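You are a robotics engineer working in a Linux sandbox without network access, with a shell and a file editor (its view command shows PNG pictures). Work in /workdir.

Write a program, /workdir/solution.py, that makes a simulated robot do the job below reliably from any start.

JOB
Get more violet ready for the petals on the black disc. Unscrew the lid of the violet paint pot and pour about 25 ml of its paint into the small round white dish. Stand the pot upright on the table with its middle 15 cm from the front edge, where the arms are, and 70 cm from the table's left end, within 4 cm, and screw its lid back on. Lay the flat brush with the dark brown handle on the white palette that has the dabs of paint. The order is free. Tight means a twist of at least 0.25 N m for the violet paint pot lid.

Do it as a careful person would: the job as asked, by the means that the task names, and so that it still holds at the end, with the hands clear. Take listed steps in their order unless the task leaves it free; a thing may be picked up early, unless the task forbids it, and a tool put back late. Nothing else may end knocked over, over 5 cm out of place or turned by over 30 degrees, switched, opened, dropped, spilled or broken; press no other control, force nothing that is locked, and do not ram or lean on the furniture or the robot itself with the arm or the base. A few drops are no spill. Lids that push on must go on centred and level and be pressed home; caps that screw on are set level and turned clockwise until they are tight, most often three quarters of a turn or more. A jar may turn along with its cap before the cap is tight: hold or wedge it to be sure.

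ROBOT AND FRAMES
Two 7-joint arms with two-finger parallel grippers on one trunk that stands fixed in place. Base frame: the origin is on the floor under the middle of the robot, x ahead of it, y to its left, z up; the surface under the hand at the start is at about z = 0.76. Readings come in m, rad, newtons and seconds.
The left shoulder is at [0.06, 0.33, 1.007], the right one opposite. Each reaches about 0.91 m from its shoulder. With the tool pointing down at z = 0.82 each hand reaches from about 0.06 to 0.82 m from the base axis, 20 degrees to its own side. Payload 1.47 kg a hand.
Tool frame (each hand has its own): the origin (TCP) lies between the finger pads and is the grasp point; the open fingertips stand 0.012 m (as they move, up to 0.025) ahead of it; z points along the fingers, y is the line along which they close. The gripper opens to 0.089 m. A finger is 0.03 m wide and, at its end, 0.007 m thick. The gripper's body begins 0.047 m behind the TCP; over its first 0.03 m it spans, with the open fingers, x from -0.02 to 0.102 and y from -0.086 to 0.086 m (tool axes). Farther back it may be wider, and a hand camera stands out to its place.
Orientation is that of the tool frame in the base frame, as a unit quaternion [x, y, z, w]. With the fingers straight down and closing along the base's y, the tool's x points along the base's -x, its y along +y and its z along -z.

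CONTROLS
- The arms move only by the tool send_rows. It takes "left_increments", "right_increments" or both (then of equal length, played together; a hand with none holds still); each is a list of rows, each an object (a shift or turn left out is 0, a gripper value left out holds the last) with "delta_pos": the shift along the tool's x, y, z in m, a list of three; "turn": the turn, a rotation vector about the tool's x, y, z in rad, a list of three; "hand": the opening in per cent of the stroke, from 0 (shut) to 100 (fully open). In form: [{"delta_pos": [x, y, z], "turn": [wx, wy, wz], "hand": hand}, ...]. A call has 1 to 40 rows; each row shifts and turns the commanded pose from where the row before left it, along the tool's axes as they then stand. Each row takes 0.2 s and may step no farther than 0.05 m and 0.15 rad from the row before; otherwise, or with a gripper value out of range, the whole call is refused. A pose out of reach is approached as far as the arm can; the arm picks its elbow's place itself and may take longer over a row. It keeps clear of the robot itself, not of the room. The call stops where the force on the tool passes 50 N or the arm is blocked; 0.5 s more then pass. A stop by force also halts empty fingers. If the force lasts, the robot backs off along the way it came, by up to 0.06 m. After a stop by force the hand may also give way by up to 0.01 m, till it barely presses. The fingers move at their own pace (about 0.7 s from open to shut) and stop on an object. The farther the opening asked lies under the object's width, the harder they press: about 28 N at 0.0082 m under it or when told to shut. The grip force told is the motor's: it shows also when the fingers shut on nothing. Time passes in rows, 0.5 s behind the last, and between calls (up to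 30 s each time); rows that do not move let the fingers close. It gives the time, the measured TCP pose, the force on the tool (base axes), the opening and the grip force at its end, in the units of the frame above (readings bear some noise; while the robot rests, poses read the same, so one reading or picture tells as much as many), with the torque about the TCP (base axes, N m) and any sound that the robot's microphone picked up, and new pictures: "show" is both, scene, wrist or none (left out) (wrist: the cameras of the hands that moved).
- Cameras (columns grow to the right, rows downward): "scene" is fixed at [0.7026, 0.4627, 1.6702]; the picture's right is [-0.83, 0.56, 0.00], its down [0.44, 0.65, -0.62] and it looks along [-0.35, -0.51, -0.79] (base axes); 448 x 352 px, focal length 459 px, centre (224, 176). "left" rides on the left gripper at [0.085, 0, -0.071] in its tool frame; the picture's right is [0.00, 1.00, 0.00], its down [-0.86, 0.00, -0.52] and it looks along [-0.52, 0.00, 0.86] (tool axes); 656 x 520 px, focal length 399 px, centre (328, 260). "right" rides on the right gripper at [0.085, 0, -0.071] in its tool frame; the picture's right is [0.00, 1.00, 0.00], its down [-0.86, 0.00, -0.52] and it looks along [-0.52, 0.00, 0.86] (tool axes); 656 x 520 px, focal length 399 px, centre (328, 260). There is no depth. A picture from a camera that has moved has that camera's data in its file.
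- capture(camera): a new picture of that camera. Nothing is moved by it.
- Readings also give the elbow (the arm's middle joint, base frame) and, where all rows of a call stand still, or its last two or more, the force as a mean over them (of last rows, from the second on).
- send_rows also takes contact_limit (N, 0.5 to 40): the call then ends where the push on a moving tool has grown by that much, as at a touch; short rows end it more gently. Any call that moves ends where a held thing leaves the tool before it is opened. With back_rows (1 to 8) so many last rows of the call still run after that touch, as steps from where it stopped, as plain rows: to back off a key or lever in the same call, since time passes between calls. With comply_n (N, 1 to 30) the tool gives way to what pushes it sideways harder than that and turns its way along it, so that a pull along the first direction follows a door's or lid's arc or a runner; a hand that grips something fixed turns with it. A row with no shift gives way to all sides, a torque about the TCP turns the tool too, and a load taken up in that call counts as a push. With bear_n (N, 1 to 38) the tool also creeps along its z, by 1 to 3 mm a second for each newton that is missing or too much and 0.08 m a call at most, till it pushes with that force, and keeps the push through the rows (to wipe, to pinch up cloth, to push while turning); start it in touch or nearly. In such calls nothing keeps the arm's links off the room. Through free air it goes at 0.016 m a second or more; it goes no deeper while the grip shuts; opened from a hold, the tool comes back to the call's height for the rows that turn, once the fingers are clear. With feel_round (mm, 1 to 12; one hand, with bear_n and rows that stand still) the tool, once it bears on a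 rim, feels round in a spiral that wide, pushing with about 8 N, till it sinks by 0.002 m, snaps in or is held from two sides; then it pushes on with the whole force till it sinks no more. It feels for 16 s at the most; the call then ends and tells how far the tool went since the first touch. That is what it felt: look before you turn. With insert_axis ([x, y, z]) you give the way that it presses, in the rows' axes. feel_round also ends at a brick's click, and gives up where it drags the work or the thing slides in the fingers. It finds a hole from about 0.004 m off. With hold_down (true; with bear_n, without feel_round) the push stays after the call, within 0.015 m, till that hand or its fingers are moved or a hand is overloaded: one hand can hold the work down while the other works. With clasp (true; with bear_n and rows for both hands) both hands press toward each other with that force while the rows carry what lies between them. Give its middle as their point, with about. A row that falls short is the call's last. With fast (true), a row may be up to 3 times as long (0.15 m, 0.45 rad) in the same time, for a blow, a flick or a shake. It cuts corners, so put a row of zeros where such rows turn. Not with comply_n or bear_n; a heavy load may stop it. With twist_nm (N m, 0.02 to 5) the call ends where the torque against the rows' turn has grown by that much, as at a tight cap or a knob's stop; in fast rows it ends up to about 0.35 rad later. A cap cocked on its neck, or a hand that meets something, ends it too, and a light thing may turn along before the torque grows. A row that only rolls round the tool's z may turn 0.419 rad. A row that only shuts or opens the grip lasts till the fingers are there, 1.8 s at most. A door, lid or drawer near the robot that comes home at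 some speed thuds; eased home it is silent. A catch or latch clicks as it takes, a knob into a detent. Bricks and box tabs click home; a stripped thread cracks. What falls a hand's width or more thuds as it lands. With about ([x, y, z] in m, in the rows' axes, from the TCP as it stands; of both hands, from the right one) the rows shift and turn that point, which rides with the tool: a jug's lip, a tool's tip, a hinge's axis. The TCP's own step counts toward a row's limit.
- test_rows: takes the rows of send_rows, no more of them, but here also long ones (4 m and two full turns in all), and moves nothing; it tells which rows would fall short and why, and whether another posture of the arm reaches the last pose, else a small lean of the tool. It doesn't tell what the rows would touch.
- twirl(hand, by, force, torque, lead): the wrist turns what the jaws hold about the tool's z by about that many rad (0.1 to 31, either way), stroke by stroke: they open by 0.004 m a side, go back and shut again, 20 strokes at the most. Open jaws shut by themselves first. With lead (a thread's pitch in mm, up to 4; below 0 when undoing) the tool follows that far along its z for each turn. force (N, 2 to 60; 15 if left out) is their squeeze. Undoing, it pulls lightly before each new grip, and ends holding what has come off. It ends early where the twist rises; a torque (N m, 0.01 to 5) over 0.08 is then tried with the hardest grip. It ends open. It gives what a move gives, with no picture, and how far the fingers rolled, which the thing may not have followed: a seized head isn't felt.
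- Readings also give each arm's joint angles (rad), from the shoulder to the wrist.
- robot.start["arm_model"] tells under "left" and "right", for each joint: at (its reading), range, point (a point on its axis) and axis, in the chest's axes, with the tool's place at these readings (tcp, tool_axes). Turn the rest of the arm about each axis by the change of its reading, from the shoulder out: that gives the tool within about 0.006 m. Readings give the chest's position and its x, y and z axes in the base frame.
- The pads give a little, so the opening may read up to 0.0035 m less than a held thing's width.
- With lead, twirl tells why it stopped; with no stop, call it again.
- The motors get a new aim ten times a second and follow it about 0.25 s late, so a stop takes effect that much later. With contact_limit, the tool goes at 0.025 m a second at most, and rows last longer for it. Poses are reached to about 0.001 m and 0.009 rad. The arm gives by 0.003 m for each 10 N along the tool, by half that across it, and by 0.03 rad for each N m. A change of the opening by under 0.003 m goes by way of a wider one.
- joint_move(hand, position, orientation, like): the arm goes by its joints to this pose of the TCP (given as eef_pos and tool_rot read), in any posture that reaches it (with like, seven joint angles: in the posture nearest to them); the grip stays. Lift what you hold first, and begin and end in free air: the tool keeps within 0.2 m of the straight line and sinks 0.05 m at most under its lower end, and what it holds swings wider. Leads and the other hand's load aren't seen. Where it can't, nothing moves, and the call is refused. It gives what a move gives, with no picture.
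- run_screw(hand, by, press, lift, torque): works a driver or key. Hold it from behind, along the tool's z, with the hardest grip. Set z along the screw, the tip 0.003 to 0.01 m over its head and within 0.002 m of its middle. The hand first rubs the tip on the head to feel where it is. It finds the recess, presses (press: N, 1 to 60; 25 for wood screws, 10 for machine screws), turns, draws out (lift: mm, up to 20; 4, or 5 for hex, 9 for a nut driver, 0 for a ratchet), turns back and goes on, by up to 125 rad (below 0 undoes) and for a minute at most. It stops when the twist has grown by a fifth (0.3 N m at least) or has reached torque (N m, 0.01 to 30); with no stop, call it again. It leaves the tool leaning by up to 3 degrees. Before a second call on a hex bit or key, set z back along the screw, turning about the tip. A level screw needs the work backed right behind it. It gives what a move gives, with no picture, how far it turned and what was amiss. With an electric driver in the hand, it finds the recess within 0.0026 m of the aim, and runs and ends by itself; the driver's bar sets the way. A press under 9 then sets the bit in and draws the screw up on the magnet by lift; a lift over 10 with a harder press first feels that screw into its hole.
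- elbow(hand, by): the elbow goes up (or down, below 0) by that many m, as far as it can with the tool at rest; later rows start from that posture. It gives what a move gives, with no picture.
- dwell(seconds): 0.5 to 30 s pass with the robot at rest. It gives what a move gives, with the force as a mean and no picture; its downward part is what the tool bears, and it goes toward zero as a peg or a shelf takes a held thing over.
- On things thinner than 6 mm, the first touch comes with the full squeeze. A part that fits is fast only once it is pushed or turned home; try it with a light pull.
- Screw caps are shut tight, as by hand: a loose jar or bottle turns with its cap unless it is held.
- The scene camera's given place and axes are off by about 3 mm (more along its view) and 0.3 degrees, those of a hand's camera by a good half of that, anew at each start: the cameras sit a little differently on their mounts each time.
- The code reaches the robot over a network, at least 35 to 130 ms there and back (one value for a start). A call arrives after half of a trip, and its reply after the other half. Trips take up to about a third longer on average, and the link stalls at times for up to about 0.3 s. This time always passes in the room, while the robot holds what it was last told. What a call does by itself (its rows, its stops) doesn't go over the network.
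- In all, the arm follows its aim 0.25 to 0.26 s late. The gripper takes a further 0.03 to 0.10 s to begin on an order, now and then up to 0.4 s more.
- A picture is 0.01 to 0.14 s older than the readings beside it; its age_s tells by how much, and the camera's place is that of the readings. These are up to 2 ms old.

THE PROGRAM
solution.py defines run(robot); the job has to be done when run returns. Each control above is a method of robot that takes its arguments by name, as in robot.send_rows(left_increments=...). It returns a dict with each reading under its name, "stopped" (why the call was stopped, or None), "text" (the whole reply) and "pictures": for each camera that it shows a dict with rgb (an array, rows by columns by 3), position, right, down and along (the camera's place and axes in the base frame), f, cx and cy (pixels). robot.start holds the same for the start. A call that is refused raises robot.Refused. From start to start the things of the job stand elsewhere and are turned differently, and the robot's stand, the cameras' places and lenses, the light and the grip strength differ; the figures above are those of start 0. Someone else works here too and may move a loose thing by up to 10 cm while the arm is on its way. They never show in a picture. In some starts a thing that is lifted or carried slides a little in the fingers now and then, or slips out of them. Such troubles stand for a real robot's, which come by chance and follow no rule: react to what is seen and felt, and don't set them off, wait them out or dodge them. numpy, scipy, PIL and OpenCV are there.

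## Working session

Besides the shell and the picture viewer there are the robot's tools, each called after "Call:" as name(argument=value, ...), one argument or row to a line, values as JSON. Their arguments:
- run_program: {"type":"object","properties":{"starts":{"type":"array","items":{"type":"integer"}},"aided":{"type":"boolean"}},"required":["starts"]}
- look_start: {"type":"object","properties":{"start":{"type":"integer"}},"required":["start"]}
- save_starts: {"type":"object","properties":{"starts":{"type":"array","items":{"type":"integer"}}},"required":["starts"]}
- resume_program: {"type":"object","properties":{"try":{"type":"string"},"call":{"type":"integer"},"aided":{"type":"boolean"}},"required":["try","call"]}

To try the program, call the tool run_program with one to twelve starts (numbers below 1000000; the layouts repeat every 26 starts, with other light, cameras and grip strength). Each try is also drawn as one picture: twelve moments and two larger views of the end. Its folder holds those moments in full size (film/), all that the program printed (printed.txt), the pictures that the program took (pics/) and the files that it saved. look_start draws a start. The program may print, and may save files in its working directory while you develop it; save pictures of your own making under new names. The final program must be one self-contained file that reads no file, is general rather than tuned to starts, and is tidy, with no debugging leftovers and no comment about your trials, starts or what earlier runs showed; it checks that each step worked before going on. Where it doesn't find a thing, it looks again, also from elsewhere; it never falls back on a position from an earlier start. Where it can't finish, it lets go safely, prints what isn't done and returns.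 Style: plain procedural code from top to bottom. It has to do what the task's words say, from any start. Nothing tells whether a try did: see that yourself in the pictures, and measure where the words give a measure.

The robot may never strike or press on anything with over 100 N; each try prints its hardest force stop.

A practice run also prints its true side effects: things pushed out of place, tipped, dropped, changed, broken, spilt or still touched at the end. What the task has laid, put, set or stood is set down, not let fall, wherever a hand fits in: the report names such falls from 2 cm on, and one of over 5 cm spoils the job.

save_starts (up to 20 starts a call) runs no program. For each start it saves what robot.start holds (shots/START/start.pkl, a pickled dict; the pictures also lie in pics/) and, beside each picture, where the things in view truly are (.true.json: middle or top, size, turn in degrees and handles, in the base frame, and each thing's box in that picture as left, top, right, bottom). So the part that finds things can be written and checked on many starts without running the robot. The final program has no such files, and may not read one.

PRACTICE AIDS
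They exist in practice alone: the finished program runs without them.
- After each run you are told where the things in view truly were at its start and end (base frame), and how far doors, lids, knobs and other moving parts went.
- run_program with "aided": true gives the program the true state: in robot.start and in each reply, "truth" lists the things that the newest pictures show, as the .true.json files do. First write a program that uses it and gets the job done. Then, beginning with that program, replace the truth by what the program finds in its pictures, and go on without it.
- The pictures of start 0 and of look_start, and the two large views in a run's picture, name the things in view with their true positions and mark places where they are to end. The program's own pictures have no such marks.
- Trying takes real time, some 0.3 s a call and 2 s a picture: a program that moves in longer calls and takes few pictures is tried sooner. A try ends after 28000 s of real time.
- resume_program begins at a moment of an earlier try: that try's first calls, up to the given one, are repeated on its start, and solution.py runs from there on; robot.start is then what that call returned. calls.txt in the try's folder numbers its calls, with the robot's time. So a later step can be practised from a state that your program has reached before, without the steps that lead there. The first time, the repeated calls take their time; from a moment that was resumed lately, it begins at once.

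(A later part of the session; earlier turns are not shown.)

```bash
cd /workdir && cat p_see.py
```

```text
# ---------------------------------------------------------------- pictures


def camera_axes(pic):
    return np.array([pic['right'], pic['down'], pic['along']], float)


def to_pixels(pic, points):
    """Column and row of base-frame points."""
    q = (np.asarray(points, float) - pic['position']) @ camera_axes(pic).T
    depth = np.maximum(q[..., 2], 1e-6)
    return (pic['cx'] - 0.5 + pic['f'] * q[..., 0] / depth,
            pic['cy'] - 0.5 + pic['f'] * q[..., 1] / depth)


def to_rays(pic, col, row):
    col, row = np.asarray(col, float), np.asarray(row, float)
    rays = np.stack([(col + 0.5 - pic['cx']) / pic['f'], (row + 0.5 - pic['cy']) / pic['f'], np.ones_like(col)], -1)
    return rays @ camera_axes(pic)


def to_level(pic, col, row, z):
    """Where the rays through these pixels meet the level z."""
    rays = to_rays(pic, col, row)
    return pic['position'] + rays * ((z - pic['position'][2]) / rays[..., 2])[..., None]


def clear_of_hand(pic):
    """Mask of the part of a hand camera's picture that the fingers, and a brush in them, leave free."""
    row, col = np.indices(pic['rgb'].shape[:2])
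    down, aside = (row - pic['cy']) / pic['f'], np.abs(col - pic['cx']) / pic['f']
    if pic['opening'] > 0.085:
        free = (down < 0.125) | (aside < 0.30)
    else:
        free = (down < 0.08) | (aside > (pic['opening'] + 0.03) / 0.22 + (down - 0.08))
    if pic['opening'] < 0.015:
        free &= aside > 0.11
    free[:3], free[-3:], free[:, :3], free[:, -3:] = False, False, False, False
    return free


def balanced(pic):
    """The picture in units of the table top's colour."""
    if 'balanced' not in pic:
        rgb = pic['rgb'].astype(np.float32)
        sample = rgb[::4, ::4].reshape(-1, 3)
        light = sample.sum(1)
        low, high = np.percentile(light, [50, 90])
        white = np.median(sample[(light >= low) & (light <= high)], axis=0)
        pic['balanced'] = rgb / np.maximum(white, 1.0).astype(np.float32)
    return pic['balanced']


def top_view(pic, z, centre, half, cell, whole=False):
    """The level z around centre as seen from above (rows along x, columns along y), its seen part and its axes."""
    xs = centre[0] + np.arange(-half[0], half[0] + cell / 2, cell)
    ys = centre[1] + np.arange(-half[1], half[1] + cell / 2, cell)
    grid = np.stack(np.broadcast_arrays(xs[:, None], ys[None, :], z), -1)
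    col, row = (np.clip(v, -9, 9999).astype(np.float32) for v in to_pixels(pic, grid))
    image = balanced(pic)
    pixels_per_cell = cell * pic['f'] / max(pic['position'][2] - z, 0.02)
    if pixels_per_cell > 1.5:
        image = cv2.GaussianBlur(image, (0, 0), 0.4 * pixels_per_cell)
    view = cv2.remap(image, col, row, cv2.INTER_LINEAR, borderMode=cv2.BORDER_REPLICATE)
    free = np.ones(image.shape[:2], bool) if whole else clear_of_hand(pic)
    seen = cv2.remap(free.astype(np.uint8), col, row, cv2.INTER_NEAREST) > 0
    return view, seen, xs, ys


def gaze(pic, z):
    """Middle and half size of the patch of the level z that the picture shows well."""
    reach = max(pic['position'][2] - z, 0.05)
    return to_level(pic, pic['cx'], pic['cy'] - 40, z)[:2], (1.1 * reach, 1.1 * reach)


def slopes(view, blur):
    grey = cv2.GaussianBlur(np.log(view.mean(2) + 0.05), (0, 0), blur)
    return np.gradient(grey)


def violet(colours):
    """How surely each colour is the dark violet of the paint and the lid, from 0 to 1."""
    red, green, blue = np.moveaxis(colours, -1, 0)
    tint = (np.minimum(red + 0.02, blue) - green) / (green + 0.08)
    return np.clip((tint - 0.09) / 0.10, 0, 1) * np.clip((0.52 - green) / 0.08, 0, 1) * (blue > 0.9 * red)


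def disc(radius, size=None):
    size = size or int(np.ceil(radius))
    i, j = np.mgrid[-size:size + 1, -size:size + 1]
    return (np.hypot(i, j) <= radius).astype(np.float32)


def average(image, kernel):
    kernel = (kernel / kernel.sum()).astype(np.float32)
    return cv2.filter2D(image.astype(np.float32), -1, kernel, borderType=cv2.BORDER_CONSTANT)


def heading(angle):
    return np.array([np.cos(angle), np.sin(angle)])


def peak(score):
    return np.unravel_index(np.argmax(score), score.shape)


def spokes(pic, image, centre, radii, angles):
    """Values of the image along level spokes round centre, and the pixels they lie at."""
    out = np.stack([np.cos(angles), np.sin(angles), np.zeros_like(angles)], -1)
    col, row = to_pixels(pic, np.asarray(centre) + out[:, None, :] * radii[None, :, None])
    return map_coordinates(image, [row, col], order=1, mode='nearest'), col, row


# ---------------------------------------------------------------- finding things


def find_edge(pic, axis, outward, start, middle, half_length):
    """The table's edge met first when going outward from start along this axis (0: x, 1: y).

    Gives its place level with middle and its slope, or None.
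    """
    cell = 0.002
    centre, half = [middle, middle], [half_length, half_length]
    centre[axis], half[axis] = start + outward * 0.25, 0.25
    view, seen, xs, ys = top_view(pic, TABLE_Z, centre, half, cell)
    grey = np.log(view.mean(2) + 0.05)
    across, along = (xs, ys) if axis == 0 else (ys, xs)
    if axis == 1:
        grey, seen = grey.T, seen.T
    if outward < 0:
        grey, seen, across = grey[::-1], seen[::-1], across[::-1]
    grey = cv2.blur(grey, (5, 1))
    step = np.full(grey.shape, np.nan, np.float32)
    step[2:-2] = np.where(seen[:-4] & seen[4:], grey[:-4] - grey[4:], np.nan)
    slants = np.radians(np.arange(-8, 8.1, 0.5))
    strength = np.zeros((len(slants), len(across)))
    for k, slant in enumerate(slants):
        rows = np.arange(len(across))[:, None] + np.round(outward * np.tan(slant) * (along - middle) / cell).astype(int)
        line = step[np.clip(rows, 0, len(across) - 1), np.arange(len(along))]
        enough = np.isfinite(line).mean(1) > 0.5
        if enough.any():
            strength[k, enough] = np.nanpercentile(np.abs(line[enough]), 30, axis=1)
    found = np.nonzero(strength.max(0) > 0.035)[0]
    if not len(found):
        return None
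    slope, place = np.tan(slants[strength[:, found[0]].argmax()]), across[found[0]]
    for _ in range(3):
        steps = (np.abs(across[:, None] - place - slope * (along - middle)) < 0.012) & (np.abs(step) > 0.035)
        good = steps.any(0)
        if good.sum() < 20:
            return None
        first = across[steps.argmax(0)[good]] + outward * 2 * cell
        place, slope = least_squares(lambda v: v[0] + v[1] * (along[good] - middle) - first, [place, slope],
                                     loss='cauchy', f_scale=cell).x
    return float(place), float(slope)


def ring_votes(view, seen, radius, contrast, rising):
    """For each cell, the share of a circle round it (radius in cells) that runs along an edge.

    An edge that is brighter on its outer side counts by the weight rising.
    """
    gx, gy = slopes(view, 0.7)
    size = int(radius) + 3
    i, j = np.mgrid[-size:size + 1, -size:size + 1]
    ring = np.abs(np.hypot(i, j) - radius) < 0.8
    sector = np.round(np.arctan2(j, i) / (np.pi / 8)).astype(int) % 16
    votes = np.zeros(seen.shape, np.float32)
    for k in range(16):
        c, s = np.cos(k * np.pi / 8), np.sin(k * np.pi / 8)
        outward = gx * c + gy * s
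        edge = np.clip((np.abs(outward) - 1.5 * np.abs(gy * c - gx * s)) / contrast, 0, 1)
        votes += average(edge * np.where(outward > 0, rising, 1) * seen, ring & (sector == k)) / 16
    return votes


def fit_circle(pic, centre, radius, band, free_level=False, falling=False):
    """Sharper centre [x, y, z] of a level circle of about this radius, from the edges within band of it."""
    image = cv2.GaussianBlur(np.log(balanced(pic) + 0.05), (0, 0), 0.7)
    angles, radii = np.arange(120) * np.pi / 60, radius + np.linspace(-band, band, 31)
    centre = np.array(centre, float)
    for _ in range(2):
        change = 0
        for channel in range(3):
            values, col, row = spokes(pic, image[..., channel], centre, radii, angles)
            slope = gaussian_filter1d(values, 1.0, axis=1, order=1)
            change = change + (-slope if falling else np.abs(slope))
        at = change.argmax(1)
        good = (at > 0) & (at < len(radii) - 1) & (change.max(1) > 0.25 * np.median(change.max(1)))
        if good.sum() < 40:
            break
        col, row = col[good, at[good]], row[good, at[good]]

        def misfit(v):
            z, r = (v[2], radius) if free_level else (centre[2], v[2])
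            return np.linalg.norm(to_level(pic, col, row, z)[:, :2] - v[:2], axis=1) - r

        fit = least_squares(misfit, [*centre[:2], centre[2] if free_level else radius],
                            loss='cauchy', f_scale=3e-4, x_scale=1e-3).x
        centre = fit if free_level else np.array([*fit[:2], centre[2]])
    return centre


def find_dish(pic, around=None):
    """Middle of the dish, by its round rim and pale inside: (score, [x, y]) or None."""
    cell = 0.0015
    centre, half = gaze(pic, DISH_RIM_Z) if around is None else (around, (0.19, 0.19))
    view, seen, xs, ys = top_view(pic, DISH_RIM_Z, centre, half, cell)
    radius = DISH_RADIUS / cell
    pale = (view.min(2) > 0.45) & (view.max(2) - view.min(2) < 0.13)
    votes = ring_votes(view, seen, radius, 0.02, 0.4) * (average(pale | (violet(view) > 0.3), disc(radius)) > 0.85)
    i, j = peak(votes)
    if votes[i, j] < 0.52:
        return None
    return float(votes[i, j]), fit_circle(pic, [xs[i], ys[j], DISH_RIM_Z], DISH_RADIUS, 0.0025, falling=True)[:2]


def find_lid_top(pic, guess, reach, rises=(0.0,)):
    """Middle [x, y, z] of the lid's top within reach of guess, at one of these heights over it, or None."""
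    cell, best = 0.0006, None
    for rise in rises:
        z = guess[2] + rise
        view, seen, xs, ys = top_view(pic, z, guess, [reach + LID_RADIUS + 0.003] * 2, cell, whole=True)
        red, green, blue = np.moveaxis(view, -1, 0)
        tinted = (np.minimum(red, blue) > green - 0.01) & (red + blue > 2.06 * green) & (green < 0.7)
        rough = np.hypot(*slopes(view, 1.0)) > 0.06
        face = disc(0.88 * LID_RADIUS / cell)
        votes = ring_votes(view, seen, LID_RADIUS / cell, 0.04, 1.0) - 2 * average(rough, face)
        votes *= (average(tinted, face) > 0.5) & (np.hypot(xs[:, None] - guess[0], ys[None, :] - guess[1]) <= reach)
        i, j = peak(votes)
        if best is None or votes[i, j] > best[0]:
            best = votes[i, j], [xs[i], ys[j], z]
    if best[0] < 0.5:
        return None
    return fit_circle(pic, best[1], LID_RADIUS, 0.0012, free_level=len(rises) > 1)


def find_violet(pic, z, dish=None):
    """Rough middle of the lid at the level z, as a violet disc outside the dish: (score, [x, y]) or None."""
    cell = 0.0015
    view, seen, xs, ys = top_view(pic, z, *gaze(pic, z), cell)
    mask = violet(view) * seen
    radius = LID_RADIUS / cell
    inside = average(mask, disc(0.9 * radius))
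    outside = average(mask, disc(1.6 * radius) - disc(1.15 * radius, int(np.ceil(1.6 * radius))))
    score = inside - outside
    if dish:
        puddle = to_level(pic, *to_pixels(pic, [*dish[1], PUDDLE_Z]), z)
        score[np.hypot(xs[:, None] - puddle[0], ys[None, :] - puddle[1]) < 0.025] = 0
    i, j = peak(score)
    if inside[i, j] < 0.85 or score[i, j] < 0.6:
        return None
    return float(score[i, j]), np.array([xs[i], ys[j]])


def find_lying_pot(pic):
    """The pot on its side, by its violet lid, shoulder and foot: (score, middle, unit vector to its lid) or None."""
    cell, z = 0.0015, TABLE_Z + 1.3 * POT_RADIUS
    view, seen, xs, ys = top_view(pic, z, *gaze(pic, z), cell)
    mask = np.maximum(violet(view), view[..., 1] < 0.12) * seen
    size = int(0.06 / cell)
    i, j = np.mgrid[-size:size + 1, -size:size + 1] * cell
    # Zones of the pot: from and to along it, from and to out from its axis, and their weights.
    zones = [(0.024, 0.036, 0, 0.020, 0.35), (0.006, 0.022, 0, 0.015, 0.35), (-0.032, -0.026, 0, 0.020, 0.3),
             (0.018, 0.023, 0.019, 0.024, -0.1), (-0.036, 0.036, 0.026, 0.033, -0.6),
             (0.039, 0.046, 0, 0.022, -0.3), (-0.044, -0.037, 0, 0.022, -0.3)]
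    best = None
    for angle in np.radians(np.arange(0, 360, 4)):
        u, v = i * np.cos(angle) + j * np.sin(angle), np.abs(j * np.cos(angle) - i * np.sin(angle))
        areas = [((u >= a) & (u <= b) & (v >= c) & (v <= d), weight) for a, b, c, d, weight in zones]
        score = cv2.filter2D(mask.astype(np.float32), -1, sum(area * weight / area.sum() for area, weight in areas))
        at = peak(score)
        if best is None or score[at] > best[0]:
            best = float(score[at]), np.array([xs[at[0]], ys[at[1]]]), heading(angle)
    return best if best[0] > 0.69 else None


def is_hollow(pic, middle):
    """Whether the lid here shows its shadowed inside rather than its even top."""
    view, _, xs, ys = top_view(pic, TOP_Z['lid'], middle, (LID_RADIUS, LID_RADIUS), 0.0006, whole=True)
    grey = cv2.GaussianBlur(np.log(view.mean(2) + 0.02), (0, 0), 1.0)
    inside = np.hypot(xs[:, None] - middle[0], ys[None, :] - middle[1]) < 0.77 * LID_RADIUS
    return np.ptp(np.percentile(grey[inside], [5, 90])) > 0.45


def find_palette(pic, around=None):
    """The pale rectangle with dabs of paint in it, or None.

    Gives (score, middle [x, y], unit vector along it, unit vector across it away from the dabs).
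    """
    cell = 0.003
    centre, half = gaze(pic, PALETTE_RIM_Z) if around is None else (around, (0.3, 0.3))
    view, seen, xs, ys = top_view(pic, PALETTE_RIM_Z, centre, half, cell)
    gx, gy = slopes(view, 0.7)
    length, width = PALETTE_SIZE[0] / 2 / cell, PALETTE_SIZE[1] / 2 / cell
    size = int(np.hypot(length, width)) + 2
    i, j = np.mgrid[-size:size + 1, -size:size + 1]
    painted = (view.max(2) - view.min(2) > 0.2) & seen
    best = None
    for angle in np.radians(np.arange(0, 180, 2.5)):
        c, s = np.cos(angle), np.sin(angle)
        u, v = np.abs(i * c + j * s), np.abs(j * c - i * s)
        along, across = np.abs(gx * c + gy * s), np.abs(gy * c - gx * s)
        ends = (np.abs(u - length) < 0.8) & (v < width - 3)
        sides = (np.abs(v - width) < 0.8) & (u < length - 3)
        score = (average(np.clip((along - 2 * across) / 0.03, 0, 1) * seen, ends)
                 + average(np.clip((across - 2 * along) / 0.03, 0, 1) * seen, sides)) / 2
        dabs = average(painted, (u < length - 5) & (v < width - 5))
        score *= (dabs > 0.005) & (dabs < 0.15)
        at = peak(score)
        if best is None or score[at] > best[0]:
            best = float(score[at]), np.array([xs[at[0]], ys[at[1]]]), angle
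    score, middle, angle = best
    if score < 0.58:
        return None
    along, across = heading(angle), heading(angle + np.pi / 2)
    i, j = np.nonzero(painted)
    dabs = np.stack([xs[i], ys[j]], -1) - middle
    dabs = dabs[(np.abs(dabs @ along) < (length - 5) * cell) & (np.abs(dabs @ across) < (width - 5) * cell)]
    return score, middle, along, across if np.sum(dabs @ across) < 0 else -across


def brown(colours):
    """How surely each colour is the dark brown of the brush's handle, from 0 to 1."""
    red, green, blue = np.moveaxis(colours, -1, 0)
    warm = (red - blue) / (red + 0.05)
    hue = (green - blue) / np.maximum(red - blue, 1e-3)
    return (np.clip((warm - 0.08) / 0.08, 0, 1) * np.clip((0.68 - red) / 0.08, 0, 1)
            * np.clip((0.62 - warm) / 0.10, 0, 1) * (hue > -0.05) * (hue < 0.62))


def find_brush(pic, around=None):
    """The long thin dark brown handle: (score, middle of the brush [x, y], unit vector to its head) or None."""
    cell = 0.0015
    centre, half = gaze(pic, BRUSH_Z) if around is None else (around, (0.21, 0.21))
    view, seen, xs, ys = top_view(pic, BRUSH_Z, centre, half, cell, whole=True)
    mask = brown(view) * seen
    warm = (view[..., 0] > 1.2 * view[..., 2] + 0.02) & seen
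    size = int(0.05 / cell)
    i, j = np.mgrid[-size:size + 1, -size:size + 1]
    best = None
    for angle in np.radians(np.arange(0, 180, 4)):
        c, s = np.cos(angle), np.sin(angle)
        u, v = np.abs(i * c + j * s) * cell, np.abs(j * c - i * s) * cell
        core, flanks = (u < 0.045) & (v < 0.0025), (u < 0.045) & (v > 0.007) & (v < 0.012)
        score = average(mask, core) - 2 * average(warm, flanks)
        at = peak(score)
        if best is None or score[at] > best[0]:
            best = float(score[at]), np.array([xs[at[0]], ys[at[1]]]), angle
    score, middle, angle = best
    if score < 0.55:
        return None
    i, j = np.nonzero(mask > 0.4)
    points = np.stack([xs[i], ys[j]], -1)
    for _ in range(3):
        along, across = heading(angle), heading(angle + np.pi / 2)
        u, v = (points - middle) @ along, (points - middle) @ across
        on = np.nonzero(np.abs(v) < 0.006)[0]
        on = on[np.argsort(u[on])]
        pieces = np.split(on, np.nonzero(np.diff(u[on]) > 0.012)[0] + 1)
        on = max(pieces, key=lambda piece: np.sum(np.abs(u[piece]) < 0.045))
        slope, offset = np.polyfit(u[on], v[on], 1)
        halfway = np.mean(np.percentile(u[on], [0.5, 99.5]))
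        middle = middle + halfway * along + (offset + slope * halfway) * across
        angle += np.arctan(slope)
    i, j = np.nonzero(warm & (view[..., 0] > 1.35 * view[..., 1]))
    points = np.stack([xs[i], ys[j]], -1) - middle
    u, v = points @ heading(angle), points @ heading(angle + np.pi / 2)
    bristles = np.sign(u[(np.abs(np.abs(u) - 0.102) < 0.02) & (np.abs(v) < 0.008)]).sum()
    head = heading(angle) * (-1 if bristles < 0 else 1)
    return score, middle + head * (0.016 if abs(bristles) > 8 else 0.0), head


def paint_in_dish(pic, dish):
    """Millilitres of paint in the dish, and whether read from a settled level rather than a puddle's spread."""
    green = cv2.GaussianBlur(balanced(pic)[..., 1], (0, 0), 0.5)
    away = np.arctan2(*(dish - pic['position'][:2])[::-1])
    angles, radii = away + np.radians(np.arange(-95, 96, 2.5)), np.linspace(0.024, 0.044, 101)
    values, col, row = spokes(pic, green, [*dish, DISH_RIM_Z - FULL_DEPTH], radii, angles)
    wall = np.percentile(values[:, 65:80], 60)
    edge = []
    for value, c, r in zip(values - (wall + 0.15) / 2, col, row):
        rises = [k for k in np.nonzero((value[:-11] < 0) & (value[1:-10] >= 0))[0] if (value[k + 1:k + 11] > 0).all()]
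        if rises:
            k = rises[-1] + value[rises[-1]] / (value[rises[-1]] - value[rises[-1] + 1])
            edge.append([np.interp(k, np.arange(len(c)), c), np.interp(k, np.arange(len(r)), r)])
    if len(edge) > 30:
        col, row = np.transpose(edge)

        def misfit(v):
            reach = np.linalg.norm(to_level(pic, col, row, DISH_RIM_Z - v[0])[:, :2] - dish, axis=1)
            return reach - v[1]

        fit = least_squares(misfit, [FULL_DEPTH, FULL_RADIUS], loss='cauchy', f_scale=2e-4, x_scale=1e-3)
        depth, radius = fit.x
        if np.median(np.abs(fit.fun)) < 3e-4 and abs(radius - FULL_RADIUS + WALL_FLARE * (depth - FULL_DEPTH)) < 0.0012:
            return PAINT_ML + (FULL_DEPTH - depth) * np.pi * radius ** 2 * 1e6, True
    cell = 0.0005
    view, _, xs, ys = top_view(pic, PUDDLE_Z, dish, (0.04, 0.04), cell)
    dark = (view[..., 1] < 0.42) & (np.hypot(xs[:, None] - dish[0], ys[None, :] - dish[1]) < 0.033)
    return dark.sum() * cell ** 2 * PUDDLE_THICKNESS * 1e6, False
```

```bash
cd /workdir && head -c 29000 p_job.py
```

```text
# ---------------------------------------------------------------- the table


def front_edge(pic):
    return find_edge(pic, 0, -1, 0.45, 0.05, 0.25)


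def left_end(pic):
    return find_edge(pic, 1, 1, 0.5, 0.42, 0.16)


def survey(robot):
    """The first sight of each thing and of the table's edges (None where there was none)."""
    pics = []
    for views in FIRST_VIEWS:
        follow(robot, {hand: [stance(view)] for hand, view in views.items()}, opening=100, rest=1)
        pics += [look(robot, hand) for hand in views]
    known = {'end': left_end(pics[0]), 'front': max(filter(None, map(front_edge, pics[1:3])), default=None)}
    finders = {'dish': find_dish, 'palette': find_palette, 'brush': find_brush,
               'pot': lambda pic: find_violet(pic, TOP_Z['pot'])}
    for name, finder in finders.items():
        known[name] = max(filter(None, map(finder, pics[1:])), key=lambda found: found[0], default=None)
    return known


def find_edges(robot, known):
    """Look again for those edges of the table that the survey missed."""
    known['front'] = known['front'] or search(robot, 'left', front_edge, "table's front edge")
    for view in END_VIEWS:
        if known['end'] is None:
            travel(robot, 'left', *stance(view), rest=1)
            known['end'] = left_end(look(robot, 'left'))
    if known['end'] is None:
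        raise NotDone("the table's left end is not to be seen")


def standing_place(known):
    """The place on the table that the job names for the pot, eased away from the dish where that is close."""
    y = known['end'][0] - FROM_LEFT
    spot = np.array([known['front'][0] + known['front'][1] * (y - 0.05) + FROM_FRONT, y])
    if known['dish']:
        gap = spot - known['dish'][1]
        spot += gap / np.linalg.norm(gap) * np.clip(DISH_RADIUS + POT_RADIUS + 0.012 - np.linalg.norm(gap), 0, 0.028)
    return spot


# ---------------------------------------------------------------- the brush


def reaching(place, along):
    """Axes of the right hand closing across this direction, leaning out as far as the reach needs."""
    azimuth = np.degrees(np.arctan2(along[1], along[0]))
    azimuth = min((azimuth, azimuth + 180), key=lambda a: abs(wrist_angle('right', place, a) + 30))
    out = place[:2] - SHOULDER['right']
    lean = np.arcsin(np.clip((np.linalg.norm(out) - 0.70) / 0.26, 0, 0.6))
    return turn(lean * np.array([out[1], -out[0], 0]) / np.linalg.norm(out)) @ tool(azimuth)


def holds_brush():
    return 0.004 < width('right') < 0.014


def pick_brush(robot, brush):
    """Close the right hand on the brush and lift it. Gives its head's direction in the tool frame, or None."""
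    for _ in range(6):
        _, middle, head = brush
        axes = reaching(middle, head)
        place = np.r_[middle, BRUSH_Z] - (TIP - 0.002) * axes[:, 2]
        travel(robot, 'right', place + 0.045 * UP, axes, clear=0.88, opening=28, rest=3)
        brush = find_brush(look(robot, 'right'), middle)
        if brush is None:
            return None
        lengthwise = (brush[1] - middle) @ head
        sideways = brush[1] - middle - lengthwise * head
        if abs(lengthwise) < 0.02 and np.linalg.norm(sideways) < 0.008 and abs(head @ brush[2]) > 0.995:
            break
    else:
        return None
    place[:2] += sideways
    move(robot, 'right', place + 0.018 * UP, speed=0.1)
    touch(robot, 'right', place - 0.008 * UP, 2.5)
    shift(robot, 'right', 0.0012 * UP, rest=1)
    grip(robot, 'right', 0)
    if holds_brush():
        shift(robot, 'right', 0.07 * UP, speed=0.12)
    return axes.T @ np.r_[head, 0] if holds_brush() else None


def put_brush(robot, palette, head):
    """Lay the held brush along the palette, beside the dabs, where the palette is last seen."""
    for _ in range(3):
        _, middle, along, aside = palette
        azimuth = azimuth_of(reaching(middle, along))
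        nearer = aside * np.sign(aside @ (SHOULDER['right'] - middle))
        pic = overlook(robot, 'right', middle + 0.16 * nearer, azimuth)
        if not holds_brush():
            return
        palette = find_palette(pic, middle) or search(robot, 'right', find_palette, 'palette')
        if np.linalg.norm(palette[1] - middle) < 0.02 and abs(palette[2] @ along) > 0.98:
            break
    _, middle, along, aside = palette
    axes = reaching(middle, along)
    pointing = axes @ head
    axes = Rotation.align_vectors([pointing * [1, 1, 0]], [pointing])[0].as_matrix() @ axes
    place = np.r_[middle + 0.016 * aside - 0.008 * pointing[:2], BRUSH_Z + 0.004] - (TIP - 0.002) * axes[:, 2]
    travel(robot, 'right', place + 0.025 * UP, axes, clear=0.88, speed=0.2)
    if holds_brush():
        touch(robot, 'right', place - 0.008 * UP, 2.5)
        shift(robot, 'right', 0.0008 * UP, rest=1)


def lies_on(brush, palette):
    _, middle, along, aside = palette
    ends = np.array([brush[1] - 0.077 * brush[2], brush[1] + 0.097 * brush[2]]) - middle
    return (np.abs(ends @ along).max() < PALETTE_SIZE[0] / 2 - 0.005
            and np.abs(ends @ aside).max() < PALETTE_SIZE[1] / 2 - 0.02)


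def view_palette(robot, known):
    """Look anew at the palette and for the brush."""
    grip(robot, 'right', 100)
    known['brush'] = None
    if known['palette']:
        middle = known['palette'][1]
        pic = overlook(robot, 'right', middle)
        known['palette'], known['brush'] = find_palette(pic, middle), find_brush(pic)


def lay_brush(robot, known):
    """See to it that the brush lies on the palette."""
    for _ in range(6):
        known['palette'] = known['palette'] or search(robot, 'right', find_palette, 'palette')
        known['brush'] = known['brush'] or search(robot, 'right', find_brush, 'brush')
        if lies_on(known['brush'], known['palette']):
            return
        head = pick_brush(robot, known['brush'])
        if head is not None:
            put_brush(robot, known['palette'], head)
        grip(robot, 'right', 28)
        shift(robot, 'right', max(0.86 - pose('right')[0][2], 0) * UP, speed=0.15, rest=0)
        view_palette(robot, known)
    raise NotDone('the brush would not stay on the palette')


# ---------------------------------------------------------------- the pot and its lid on the table


def holds_lid():
    return 0.039 < width('left') < 0.047


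def holds_top():
    return 0.033 < width('left') < 0.054


def holds_body():
    return 0.044 < width('right') < 0.054


def held_lid(robot):
    """Middle of the held lid's top in the left tool's frame, as its camera sees it, or None."""
    place, axes = pose('left')
    top = find_lid_top(look(robot, 'left'), place - OVER_LID * UP, 0.012, np.arange(-0.018, 0.007, 0.002))
    return None if top is None else axes.T @ (top - place)


def slide(before, after):
    """How far the lid has moved in the left hand between two sights of it, in the tool's frame."""
    return np.zeros(3) if before is None or after is None else after - before


def quarter_turn(robot, hold, spot, height):
    """Tip over what the left hand holds at hold (tool frame) and set it down at spot, its middle at this height."""
    middle, axes = np.r_[spot, TABLE_Z + height], tool(90, LOW_PITCH + 90)
    shift(robot, 'left', 0.03 * UP, speed=0.1, rest=0)
    travel(robot, 'left', middle + 0.035 * UP - tool(90, LOW_PITCH) @ hold, tool(90, LOW_PITCH), speed=0.15, clear=0.87, rest=0)
    move(robot, 'left', middle + 0.025 * UP - axes @ hold, axes, spin=0.6)
    if holds_top():
        touch(robot, 'left', middle - 0.008 * UP - axes @ hold, 2)
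        shift(robot, 'left', 0.0008 * UP, rest=1)
    return holds_top()


def leave(robot):
    """Open the leaning left hand and take it up and away from what it has set down."""
    grip(robot, 'left', 75)
    place, axes = pose('left')
    place = place - 0.04 * axes[:, 2] + 0.04 * UP
    follow(robot, {'left': [(place, axes), (place + 0.06 * UP, tool(azimuth_of(axes)))]}, speed=0.15, rest=0)


def turn_lid_over(robot, known):
    """Bring the lid from its back onto its edge, and with a new grip from there onto its rim."""
    first, second = np.array([0.005, 0.0, 0.022]), np.array([-0.005, 0.0, 0.018])
    axes, spot = tool(90, LOW_PITCH), np.minimum(known['home'], TURNING_AREA)
    place = np.r_[known['lid'][1], TABLE_Z + LID_HEIGHT / 2] - axes @ first
    travel(robot, 'left', place + 0.025 * UP, axes, opening=66, rest=3)
    touch(robot, 'left', place - 0.01 * UP, 2.5)
    shift(robot, 'left', 0.003 * UP, rest=1)
    grip(robot, 'left', 0)
    if holds_lid() and quarter_turn(robot, first, spot, LID_RADIUS):
        known['lid'] = 1.0, spot
        grip(robot, 'left', 58)
        middle = np.r_[spot, TABLE_Z + LID_RADIUS]
        swing = [tool(90, LOW_PITCH + pitch) for pitch in range(90, -1, -15)]
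        follow(robot, {'left': [(middle - axes @ second, axes) for axes in swing]}, speed=0.1, spin=0.6, rest=3)
        grip(robot, 'left', 0)
        if holds_lid():
            quarter_turn(robot, second, spot, LID_HEIGHT / 2)
    leave(robot)


def raise_pot(robot, known):
    """Look from straight above whether the pot lies on its side, and if so stand it up."""
    travel(robot, 'left', np.r_[known['pot'][1] - [0.06, 0], 0.97], tool(FACING, 106))
    lying = find_lying_pot(look(robot, 'left'))
    if lying is None:
        return
    _, middle, to_lid = lying
    azimuth = np.degrees(np.arctan2(-to_lid[1], -to_lid[0]))
    wrist = wrist_angle('left', middle, azimuth)
    hold, axes = np.array([0.0, 0.0, 0.008]), tool(azimuth + np.clip(wrist, -155, 155) - wrist, LOW_PITCH)
    place, spot = np.r_[middle, TABLE_Z + POT_RADIUS] - axes @ hold, np.minimum(known.get('home', middle), TURNING_AREA)
    known['pot'] = 1.0, middle
    if not travel(robot, 'left', place + 0.05 * UP, axes, opening=100) and not touch(robot, 'left', place, 5):
        grip(robot, 'left', 0)
        if holds_top() and quarter_turn(robot, hold, spot, POT_HEIGHT / 2):
            known['pot'] = 1.0, spot
    leave(robot)


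def sight(robot, known, name):
    """With the open left hand over the pot or the loose lid, set right way up, the middle of its top."""
    def finder(pic):
        return find_violet(pic, TOP_Z[name], known['dish']) or (find_lying_pot(pic) if name == 'pot' else None)

    for _ in range(10):
        known[name] = known[name] or search(robot, 'left', finder, name)
        top = np.r_[known[name][1], TOP_Z[name]]
        if np.linalg.norm(pose('right')[0][:2] - top[:2]) < 0.2:
            move(robot, 'right', *stance(ASIDE), speed=0.18, spin=0.4, rest=0)
        travel(robot, 'left', top + 0.09 * UP, tool(FACING), clear=0.86, opening=100)
        pic = look(robot, 'left')
        known[name] = finder(pic)
        if known[name] is None:
            known[name] = finder(overlook(robot, 'left', top[:2]))
        elif np.linalg.norm(known[name][1] - top[:2]) < 0.025:
            seen = find_lid_top(pic, np.r_[known[name][1], top[2]], 0.012)
            if name == 'lid' and is_hollow(pic, known[name][1]):
                turn_lid_over(robot, known)
            elif seen is not None:
                known.setdefault('home', seen[:2])
                return seen
            elif name == 'pot':
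                raise_pot(robot, known)
    raise NotDone(f'the {name} is not to be seen upright')


def take(robot, known, name):
    """Close the left hand on the lid, be it on the standing pot or loose on the table."""
    for _ in range(5):
        top = sight(robot, known, name)
        move(robot, 'left', top + 0.04 * UP, speed=0.15, opening=100 if name == 'pot' else 66, rest=3)
        top = find_lid_top(look(robot, 'left'), top, 0.008)
        if top is None:
            continue
        met = touch(robot, 'left', top + (OVER_LID if name == 'pot' else 0.003) * UP, 3.5)
        if name == 'lid' and met and pose('left')[0][2] < top[2] + 0.017:
            met = shift(robot, 'left', 0.003 * UP, rest=1)
        if not met:
            grip(robot, 'left', 0)
            if holds_lid():
                return
            grip(robot, 'left', 66)
        shift(robot, 'left', 0.05 * UP, speed=0.1)
    raise NotDone(f'the {name} could not be gripped')


def put_down(robot, known, name, spot):
    """Set the pot or the lid that hangs in the left hand on the table at spot."""
    place = np.r_[spot, max(TOP_Z[name] + OVER_LID, TABLE_Z + TIP)]
    axes = pose('left')[1] if np.linalg.norm(pose('left')[0][:2] - spot) < 0.03 else tool(FACING)
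    travel(robot, 'left', place + 0.025 * UP, tool(azimuth_of(axes)), speed=0.15, clear=place[2] + 0.07)
    if holds_top():
        touch(robot, 'left', place - 0.012 * UP, 3)
    known[name] = 1.0, pose('left')[0][:2]
    grip(robot, 'left', 75)
    shift(robot, 'left', 0.07 * UP, speed=0.12, rest=0)


def stand_pot(robot, known):
    """See to it that the pot stands at its place."""
    goal = standing_place(known) if known['front'] and known['end'] else None
    if holds_top():
        put_down(robot, known, 'pot', known['home'] if goal is None else goal)
    if goal is None:
        raise NotDone('its place is not known')
    for _ in range(5):
        if np.linalg.norm(sight(robot, known, 'pot')[:2] - goal) < 0.011:
            return
        take(robot, known, 'pot')
        put_down(robot, known, 'pot', goal)
    raise NotDone('the pot does not stay at its place')


# ---------------------------------------------------------------- the pot between the hands


def hand_over(robot, known):
    """Lift the pot by its lid and take its body in the right hand."""
    travel(robot, 'right', (0.42, -0.18, 1.05), tool(90), opening=100, rest=0)
    move(robot, 'right', *stance(WAITING), rest=0)
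    for _ in range(4):
        take(robot, known, 'pot')
        stood, before = pose('left')[0][:2], held_lid(robot)
        path = np.r_[stood, 0.9], np.r_[np.clip(stood, *HANDOVER_AREA), HANDOVER_Z]
        follow(robot, {'left': [(place, tool(FACING)) for place in path]}, speed=0.12, rest=3)
        if not holds_lid():
            continue
        top = pose('left')[0] + tool(FACING) @ slide(before, held_lid(robot)) - OVER_LID * UP
        body = top - (POT_HEIGHT - OVER_FOOT) * UP
        move(robot, 'right', body + [0, -0.06, 0], tool(90, 0), rest=3)
        if holds_lid() and not touch(robot, 'right', body, 5):
            grip(robot, 'right', 0)
            if holds_body():
                top[:2] = pose('right')[0][0], pose('left')[0][1]
                known['lid place'], known['holding'] = top + OVER_LID * UP, pose('right')
                grip(robot, 'left', 70)
                move(robot, 'left', known['lid place'], tool(FACING), speed=0.05, rest=3)
                return
        withdraw(robot)
        if holds_lid():
            put_down(robot, known, 'pot', stood)
    raise NotDone('the pot could not be passed from hand to hand')


def withdraw(robot):
    """Open the right hand and draw it back, level, from the pot."""
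    grip(robot, 'right', 100)
    follow(robot, {'right': [(pose('right')[0] - [0, 0.07, 0], tool(90, 0)), stance(WAITING)]}, speed=0.18, rest=0)


def present(robot, known):
    """With the left hand above it, bring the upright pot back to where it was unscrewed."""
    travel(robot, 'left', known['lid place'] + 0.06 * UP, tool(FACING), speed=0.15, clear=1.02, rest=0)
    place, axes = known['holding']
    if np.linalg.norm(pose('right')[0] - place) > 0.02:
        follow(robot, {'right': [(place - [0, 0.07, 0], axes), (place, axes)]}, speed=0.15, spin=0.4, rest=3)


def hand_back(robot, known):
    """Take the pot by its top in the left hand again and let it go with the right one."""
    if holds_lid() and pose('left')[0][2] > known['lid place'][2] + 0.02:
        lay_lid_aside(robot, known)
    grip(robot, 'left', 72)
    if np.linalg.norm(pose('right')[0] - known['holding'][0]) > 0.02:
        present(robot, known)
    move(robot, 'left', known['lid place'], speed=0.05, rest=3)
    grip(robot, 'left', 0)
    if not holds_top():
        raise NotDone('the left hand has no hold on the pot')
    withdraw(robot)


def twirl(robot, **options):
    """Turn the lid. Gives how far the fingers rolled and why they stopped."""
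    reply = note(robot.twirl(hand='left', **options))
    rolled = re.search(r'fingers rolled: (-?[\d.]+)', reply['text'])
    return abs(float(rolled.group(1))) if rolled else 0.0, reply['stopped'] or ''


def unscrew(robot, known):
    """Undo the lid and lift it off, noting where it left the neck and how it sits in the hand."""
    for force in (40, 55, 60):
        _, why = twirl(robot, by=-12, force=force, lead=-3)
        if 'come off' in why and holds_lid():
            known['neck'], known['seat'] = pose('left'), held_lid(robot)
            look(robot, 'right')
            shift(robot, 'left', 0.05 * UP, speed=0.1, rest=0)
            return
    raise NotDone('the lid would not come off')


def lay_lid_aside(robot, known):
    """Take the open pot out of the way and set the lid down where the pot stood."""
    move(robot, 'left', np.r_[pose('left')[0][:2], max(pose('left')[0][2], HANDOVER_Z + 0.05)], speed=0.1, rest=0)
    move(robot, 'right', *stance(WAITING), speed=0.18, spin=0.4, rest=0)
    put_down(robot, known, 'lid', known['home'])


def open_pot(robot, known):
    unscrew(robot, known)
    lay_lid_aside(robot, known)


def shut_pot(robot, known):
    """Fetch the lid, feel it onto the neck and turn it till it is tight."""
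    for _ in range(5):
        if not holds_lid():
            park(robot, 'left')
            move(robot, 'right', *stance(WAITING), speed=0.18, spin=0.4, rest=0)
            take(robot, known, 'lid')
        present(robot, known)
        if not holds_lid():
            continue
        look(robot, 'right')
        place, axes = known['neck']
        place, axes = place - axes @ slide(known['seat'], held_lid(robot)), tool(azimuth_of(axes) - 12)
        travel(robot, 'left', place + 0.025 * UP, axes, speed=0.1, rest=0)
        move(robot, 'left', place + 0.008 * UP, axes, speed=0.08, rest=3)
        if not holds_lid():
            continue
        note(robot.send_rows(left_increments=[{}, {}, {}], bear_n=8, feel_round=6))
        rolled, why = 0.0, ''
        while not why and rolled < 20:
            more, why = twirl(robot, by=12, force=30, torque=TWIST, lead=3)
            rolled += max(more, 1.0)
        if 'torque asked' in why and rolled > 3.0:
            known['lid place'][:2] = pose('left')[0][:2]
            return
        unscrew(robot, known)
    raise NotDone('the lid would not screw tight')


# ---------------------------------------------------------------- pouring


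def pour_azimuth(dish):
    """The way the pot tips: to the left, or more toward the robot where the arm would be cramped."""
    for azimuth in range(90, 150, 10):
        if np.linalg.norm(dish - 0.148 * heading(np.radians(azimuth)) - SHOULDER['right']) > 0.35:
            return azimuth
    return 150


def pouring(dish, tilt):
    """Pose of the right hand with the lip over the dish and the pot tilted by so many degrees."""
    azimuth = pour_azimuth(dish)
    height = np.interp(tilt, [0, 25, 45, 55, 70, 90], [0.185, 0.125, 0.062, 0.046, 0.032, 0.024])
    axes = tool(azimuth, tilt)
    return np.r_[dish + 0.002 * heading(np.radians(azimuth)), DISH_RIM_Z + height] - axes @ LIP, axes


def tip(robot, dish, start, end, spin):
    tilts = np.linspace(start, end, 2 + int(abs(end - start) / 4))
    follow(robot, {'right': [pouring(dish, tilt) for tilt in tilts[1:]]}, speed=0.1, spin=spin, rest=0)


def poise(robot, known):
    """Bring the left camera beside the dish and the pot over it, short of pouring."""
    for _ in range(5):
        park(robot, 'left')
        if not known['dish']:
            move(robot, 'right', *stance(ASIDE), speed=0.15, spin=0.4)
            known['dish'] = search(robot, 'left', find_dish, 'dish')
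            park(robot, 'left')
        dish = known['dish'][1]
        follow(robot, {'right': [pouring(dish, 5), pouring(dish, DRY_TILT)]}, speed=0.15, spin=0.4, rest=0)
        travel(robot, 'left', np.r_[dish + [0, 0.08], 0.975], tool(-90, 80), clear=1.02, opening=100, rest=3)
        known['dish'] = find_dish(look(robot, 'left'), dish)
        if known['dish'] and np.linalg.norm(known['dish'][1] - dish) < 0.008:
            return
    raise NotDone('the dish does not stay in sight')


def gauge(robot, known):
    """Millilitres in the dish, read once the paint has settled."""
    poured = None
    for _ in range(4):
        pic, dish = look(robot, 'left'), known['dish'][1]
        known['dish'] = find_dish(pic, dish)
        if not known['dish'] or np.linalg.norm(known['dish'][1] - dish) > 0.008:
            poise(robot, known)
            continue
        poured, settled = paint_in_dish(pic, known['dish'][1])
        if settled or poured < 16:
            break
        dwell(robot, 2)
    if poured is None:
        raise NotDone('the paint in the dish could not be gauged')
    return poured


def pour(robot, known):
    """Tip the pot a little farther each time, till the dish holds enough."""
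    poise(robot, known)
    steepest = FIRST_TILT
    for _ in range(8):
        if not holds_body():
            raise NotDone('the open pot has left the hand')
        dish = known['dish'][1]
        tip(robot, dish, DRY_TILT, steepest - 9, 0.45)
        tip(robot, dish, steepest - 9, steepest, 0.17)
        dwell(robot, 5.5)
        tip(robot, dish, steepest, steepest - 12, 0.5)
        dwell(robot, 1.5)
        tip(robot, dish, steepest - 12, DRY_TILT, 0.45)
        poured = gauge(robot, known)
        print(f'Tipped to {steepest:.1f} degrees: about {poured:.1f} ml in the dish.')
        if poured > PAINT_ML - 2 or steepest >= 85:
            break
        steepest += min((PAINT_ML - RUN_ON_ML - poured) / ML_PER_DEGREE, 6.5)
    park(robot, 'left')
    tip(robot, known['dish'][1], DRY_TILT, 0, 0.5)
    if poured <= PAINT_ML - 2:
        raise NotDone('too little paint came out')


# ---------------------------------------------------------------- the whole job


def attempt(step, robot, known):
    """Run a step; where it cannot be finished, say so. True if it was."""
    try:
        step(robot, known)
    except (NotDone, robot.Refused) as why:
        print(f'Not done ({step.__name__.replace("_", " ")}): {why}')
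        return False
    return True


def run(robot):
    note(robot.start)
    known = survey(robot)
    attempt(find_edges, robot, known)
    attempt(lay_brush, robot, known)
    if attempt(hand_over, robot, known):
        if attempt(open_pot, robot, known):
            attempt(pour, robot, known)
            attempt(shut_pot, robot, known)
        if not attempt(hand_back, robot, known):
            return
    attempt(stand_pot, robot, known)
    park(robot, 'left')
    move(robot, 'right', (0.42, -0.18, 1.05), tool(90), rest=0)
    view_palette(robot, known)
    attempt(lay_brush, robot, known)
```

```bash
cd /workdir && tail -c +29001 p_job.py; cat p_dev.py; cat lg.sh; cat mk.sh
```

```text
import time as _t, builtins as _b
_LOG=open('log.txt','w',buffering=1); _T0=_t.time()
def print(*a): _b.print(*a,file=_LOG)
def _short(v):
    if isinstance(v,np.ndarray): return np.array2string(np.round(v,4),separator=' ').replace('\n','')
    if isinstance(v,(tuple,list)): return '('+' '.join(map(_short,v))+')'
    return '%.4f'%v if isinstance(v,(float,np.floating)) else str(v)
def _wrap(name):
    f=globals()[name]
    def g(*a,**k):
        r=f(*a,**k); print(f"  {name} ->",_short(r)[:150]); return r
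    globals()[name]=g
for _n in ('find_dish','find_violet','find_palette','find_brush','find_lid_top','find_edge','held_lid','is_hollow','find_lying_pot','paint_in_dish','twirl','standing_place'): _wrap(_n)
class _Spy:
    def __init__(s,r): s._r=r; s.start=r.start; s.Refused=r.Refused; s.n=0
    def __getattr__(s,name):
        def call(**k):
            import sys
            fr=sys._getframe(1); st=[]
            while fr and len(st)<4: st.append(fr.f_code.co_name); fr=fr.f_back
            st=[x for x in st if x not in('follow','move','g','run','<module>')][:2]
            r=getattr(s._r,name)(**k); s.n+=1
            if name=='capture': print(f"#{s.n} pic {k['camera']}"); return r
            hs=[h for h in ('left','right') if h+'_increments' in k or k.get('hand')==h]
            o=' '.join(f"{h[0].upper()}{r[h+'_eef_pos']} az{azimuth_of(Rotation.from_quat(r[h+'_tool_rot']).as_matrix()):.0f} q4 {r[h+'_joint angles'][3]:.2f} q7 {r[h+'_joint angles'][6]:.2f} w{r[h+'_gripper_width']} F{np.linalg.norm(r[h+'_wrist_force']):.0f}" for h in hs)
            ex=[l[:110] for l in r['text'].split('\n') if not l.startswith(('t:','left_','right_','chest','left joints','right joints','fingers','strokes'))]
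            print(f"#{s.n} [{r['t']:.0f}|{_t.time()-_T0:.0f}] {'<'.join(st)} {o}",*(['!!']+ex if ex else [])); return r
        return call
_run=run
def run(robot): _run(_Spy(robot))
# short digest of each try in a run: sh lg.sh 010
for d in /workdir/runs/$1_start*; do echo "== $(basename $d) $(grep '^#' $d/log.txt | grep -o '\[[0-9]*|[0-9]*\]' | tail -1)"
grep -v '^#\|^  ' $d/log.txt | sed 's/Tipped to \(.*\) degrees: about \(.*\) ml.*/\1:\2/' | tr '\n' ' '; grep 'held_lid\|twirl ->' $d/log.txt | sed 's/held_lid ->//; s/twirl ->//; s/0\.0/./g; s/it has come.*/off)/; s/the twist at the wrist rose.*/tight)/' | tr -s ' ' | tr -d '\n'; echo
grep '!!' $d/log.txt | grep -v 'force on the tool changed by as much as was asked\|come off its thread\|rose to the torque asked\|since the first touch' | cut -c1-220 | head -${2:-5}; cat $d/printed.txt | tail -5; done
cd /workdir; cat p_head.py p_see.py p_move.py p_job.py "$@" > solution.py; python3 -m pyflakes solution.py 2>/dev/null; python3 -c "import ast;ast.parse(open('solution.py').read())"
```

```bash
cd /workdir && cat runs/013_start60/log.txt | cut -c1-190 | tail -60
```

```text
#82 [224|904] travel<sight L[0.4223, 0.1501, 0.8637] az180 q4 2.44 q7 0.44 w0.0887 F1
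#83 pic left
  find_violet -> (1.0000 [0.4258 0.1532])
  find_lid_top -> [0.4241 0.1537 0.7735]
  is_hollow -> False
#84 [226|908] take<shut_pot L[0.4244, 0.1537, 0.8138] az180 q4 2.48 q7 0.44 w0.0592 F1
#85 pic left
  find_lid_top -> [0.4246 0.1537 0.7735]
#86 [228|916] touch<take L[0.4242, 0.154, 0.7815] az-180 q4 2.49 q7 0.46 w0.0592 F1 !! stopped in row 11 (left hand): the force on the tool changed by as much as was asked; the commanded pos
#87 [230|919] shift<take L[0.4238, 0.1541, 0.7836] az180 q4 2.49 q7 0.45 w0.0592 F0
#88 [231|922] grip<take L[0.4239, 0.154, 0.7844] az-180 q4 2.49 q7 0.45 w0.0435 F1
#89 [234|930] travel<present L[0.4217, 0.1503, 1.0247] az180 q4 2.14 q7 0.44 w0.0435 F1
#90 [238|938] present<shut_pot R[0.4213, 0.1513, 0.9119] az90 q4 2.23 q7 0.61 w0.0495 F0
#91 pic right
#92 pic left
  find_lid_top -> [0.4202 0.1521 1.0123]
  held_lid -> [-0.0015 -0.0017  0.0121]
#93 [244|952] travel<shut_pot L[0.4207, 0.1551, 1.0052] az-61 q4 2.19 q7 2.45 w0.0435 F0
#94 [246|956] shut_pot<attempt L[0.42, 0.1547, 0.989] az-61 q4 2.24 q7 2.45 w0.0435 F0
#95 [252|972] shut_pot<attempt L[0.4207, 0.1517, 0.9717] az-62 q4 2.28 q7 2.45 w0.0435 F2 !! the left tool went since the first touch: [-0.0005, -0.0022, -0.0052] stopped in row 3 (left hand
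#96 [270|1004] twirl<shut_pot L[0.4205, 0.1512, 0.9679] az77 q4 2.28 q7 -1.33 w0.0645 F1 !! stopped: the twist at the wrist rose to the torque asked for
  twirl -> (4.4510 the twist at the wrist rose to the torque asked for)
#97 [271|1005] grip<hand_back L[0.4205, 0.1512, 0.9679] az77 q4 2.28 q7 -1.33 w0.0645 F1
#98 [272|1007] hand_back<attempt L[0.4207, 0.1513, 0.9653] az77 q4 2.29 q7 -1.33 w0.0645 F1
#99 [274|1009] grip<hand_back L[0.4206, 0.1513, 0.9654] az77 q4 2.29 q7 -1.33 w0.0433 F1
#100 [275|1013] grip<withdraw R[0.4209, 0.1509, 0.9099] az90 q4 2.23 q7 0.60 w0.0885 F1
#101 [279|1018] withdraw<hand_back R[0.4609, -0.1402, 0.9289] az90 q4 2.33 q7 0.47 w0.0885 F1
  standing_place -> [0.338  0.0484]
#102 [284|1026] travel<put_down L[0.3381, 0.0492, 0.8633] az-180 q4 2.47 q7 0.76 w0.0433 F0
#103 [286|1030] touch<put_down L[0.3392, 0.048, 0.8416] az-180 q4 2.48 q7 0.78 w0.0433 F1 !! stopped in row 9 (left hand): the force on the tool changed by as much as was asked; the commande
#104 [287|1032] grip<put_down L[0.3383, 0.049, 0.8414] az-180 q4 2.49 q7 0.78 w0.0662 F0
#105 [289|1034] shift<put_down L[0.3383, 0.0481, 0.9113] az-180 q4 2.40 q7 0.73 w0.0667 F0
#106 [290|1035] travel<sight L[0.3386, 0.0478, 0.9236] az-180 q4 2.37 q7 0.72 w0.0887 F1
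#107 pic left
  find_violet -> (0.9657 [0.3409 0.0314])
  find_lid_top -> [0.338  0.0306 0.8335]
#108 [292|1037] travel<sight L[0.3408, 0.0313, 0.9239] az-180 q4 2.33 q7 0.76 w0.0887 F1
#109 pic left
  find_violet -> (0.9723 [0.3407 0.0312])
  find_lid_top -> [0.3379 0.0304 0.8335]
#110 [294|1040] take<stand_pot L[0.3387, 0.0313, 0.8739] az-180 q4 2.41 q7 0.80 w0.0887 F1
#111 pic left
  find_lid_top -> [0.3381 0.0306 0.8335]
#112 [296|1044] touch<take L[0.3387, 0.0295, 0.838] az-180 q4 2.44 q7 0.83 w0.0887 F0
#113 [298|1046] grip<take L[0.3387, 0.0295, 0.8382] az180 q4 2.44 q7 0.83 w0.0432 F1
#114 [300|1048] travel<put_down L[0.3379, 0.0489, 0.8632] az180 q4 2.47 q7 0.74 w0.0432 F2
#115 [302|1051] touch<put_down L[0.3375, 0.0488, 0.8384] az180 q4 2.49 q7 0.76 w0.0432 F1 !! stopped in row 9 (left hand): the force on the tool changed by as much as was asked; the commande
#116 [303|1053] grip<put_down L[0.3375, 0.0488, 0.8384] az180 q4 2.49 q7 0.76 w0.0671 F1
#117 [305|1054] shift<put_down L[0.3373, 0.05, 0.9087] az180 q4 2.41 q7 0.71 w0.0671 F1
#118 [306|1056] travel<sight L[0.3371, 0.0479, 0.9234] az-180 q4 2.38 q7 0.73 w0.0887 F1
#119 pic left
  find_violet -> (0.9793 [0.34   0.0497])
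  find_lid_top -> [0.3364 0.0495 0.8335]
#120 [310|1062] travel<park L[0.3413, 0.42, 1.0991] az150 q4 2.20 q7 -0.56 w0.0887 F1
#121 [314|1069]  R[0.4206, -0.1797, 1.0511] az90 q4 2.01 q7 1.15 w0.0885 F1
#122 [314|1071] grip<view_palette R[0.4206, -0.1797, 1.051] az90 q4 2.01 q7 1.15 w0.0885 F1
#123 [320|1081] travel<overlook R[0.5578, -0.2723, 1.0899] az-140 q4 1.86 q7 -0.99 w0.0885 F1
#124 pic right
  find_palette -> (0.8526 [ 0.5905 -0.2405] [1. 0.] [-0. -1.])
  find_brush -> (1.0000 [ 0.5842 -0.2643] [ 1.e+00 -7.e-04])
```

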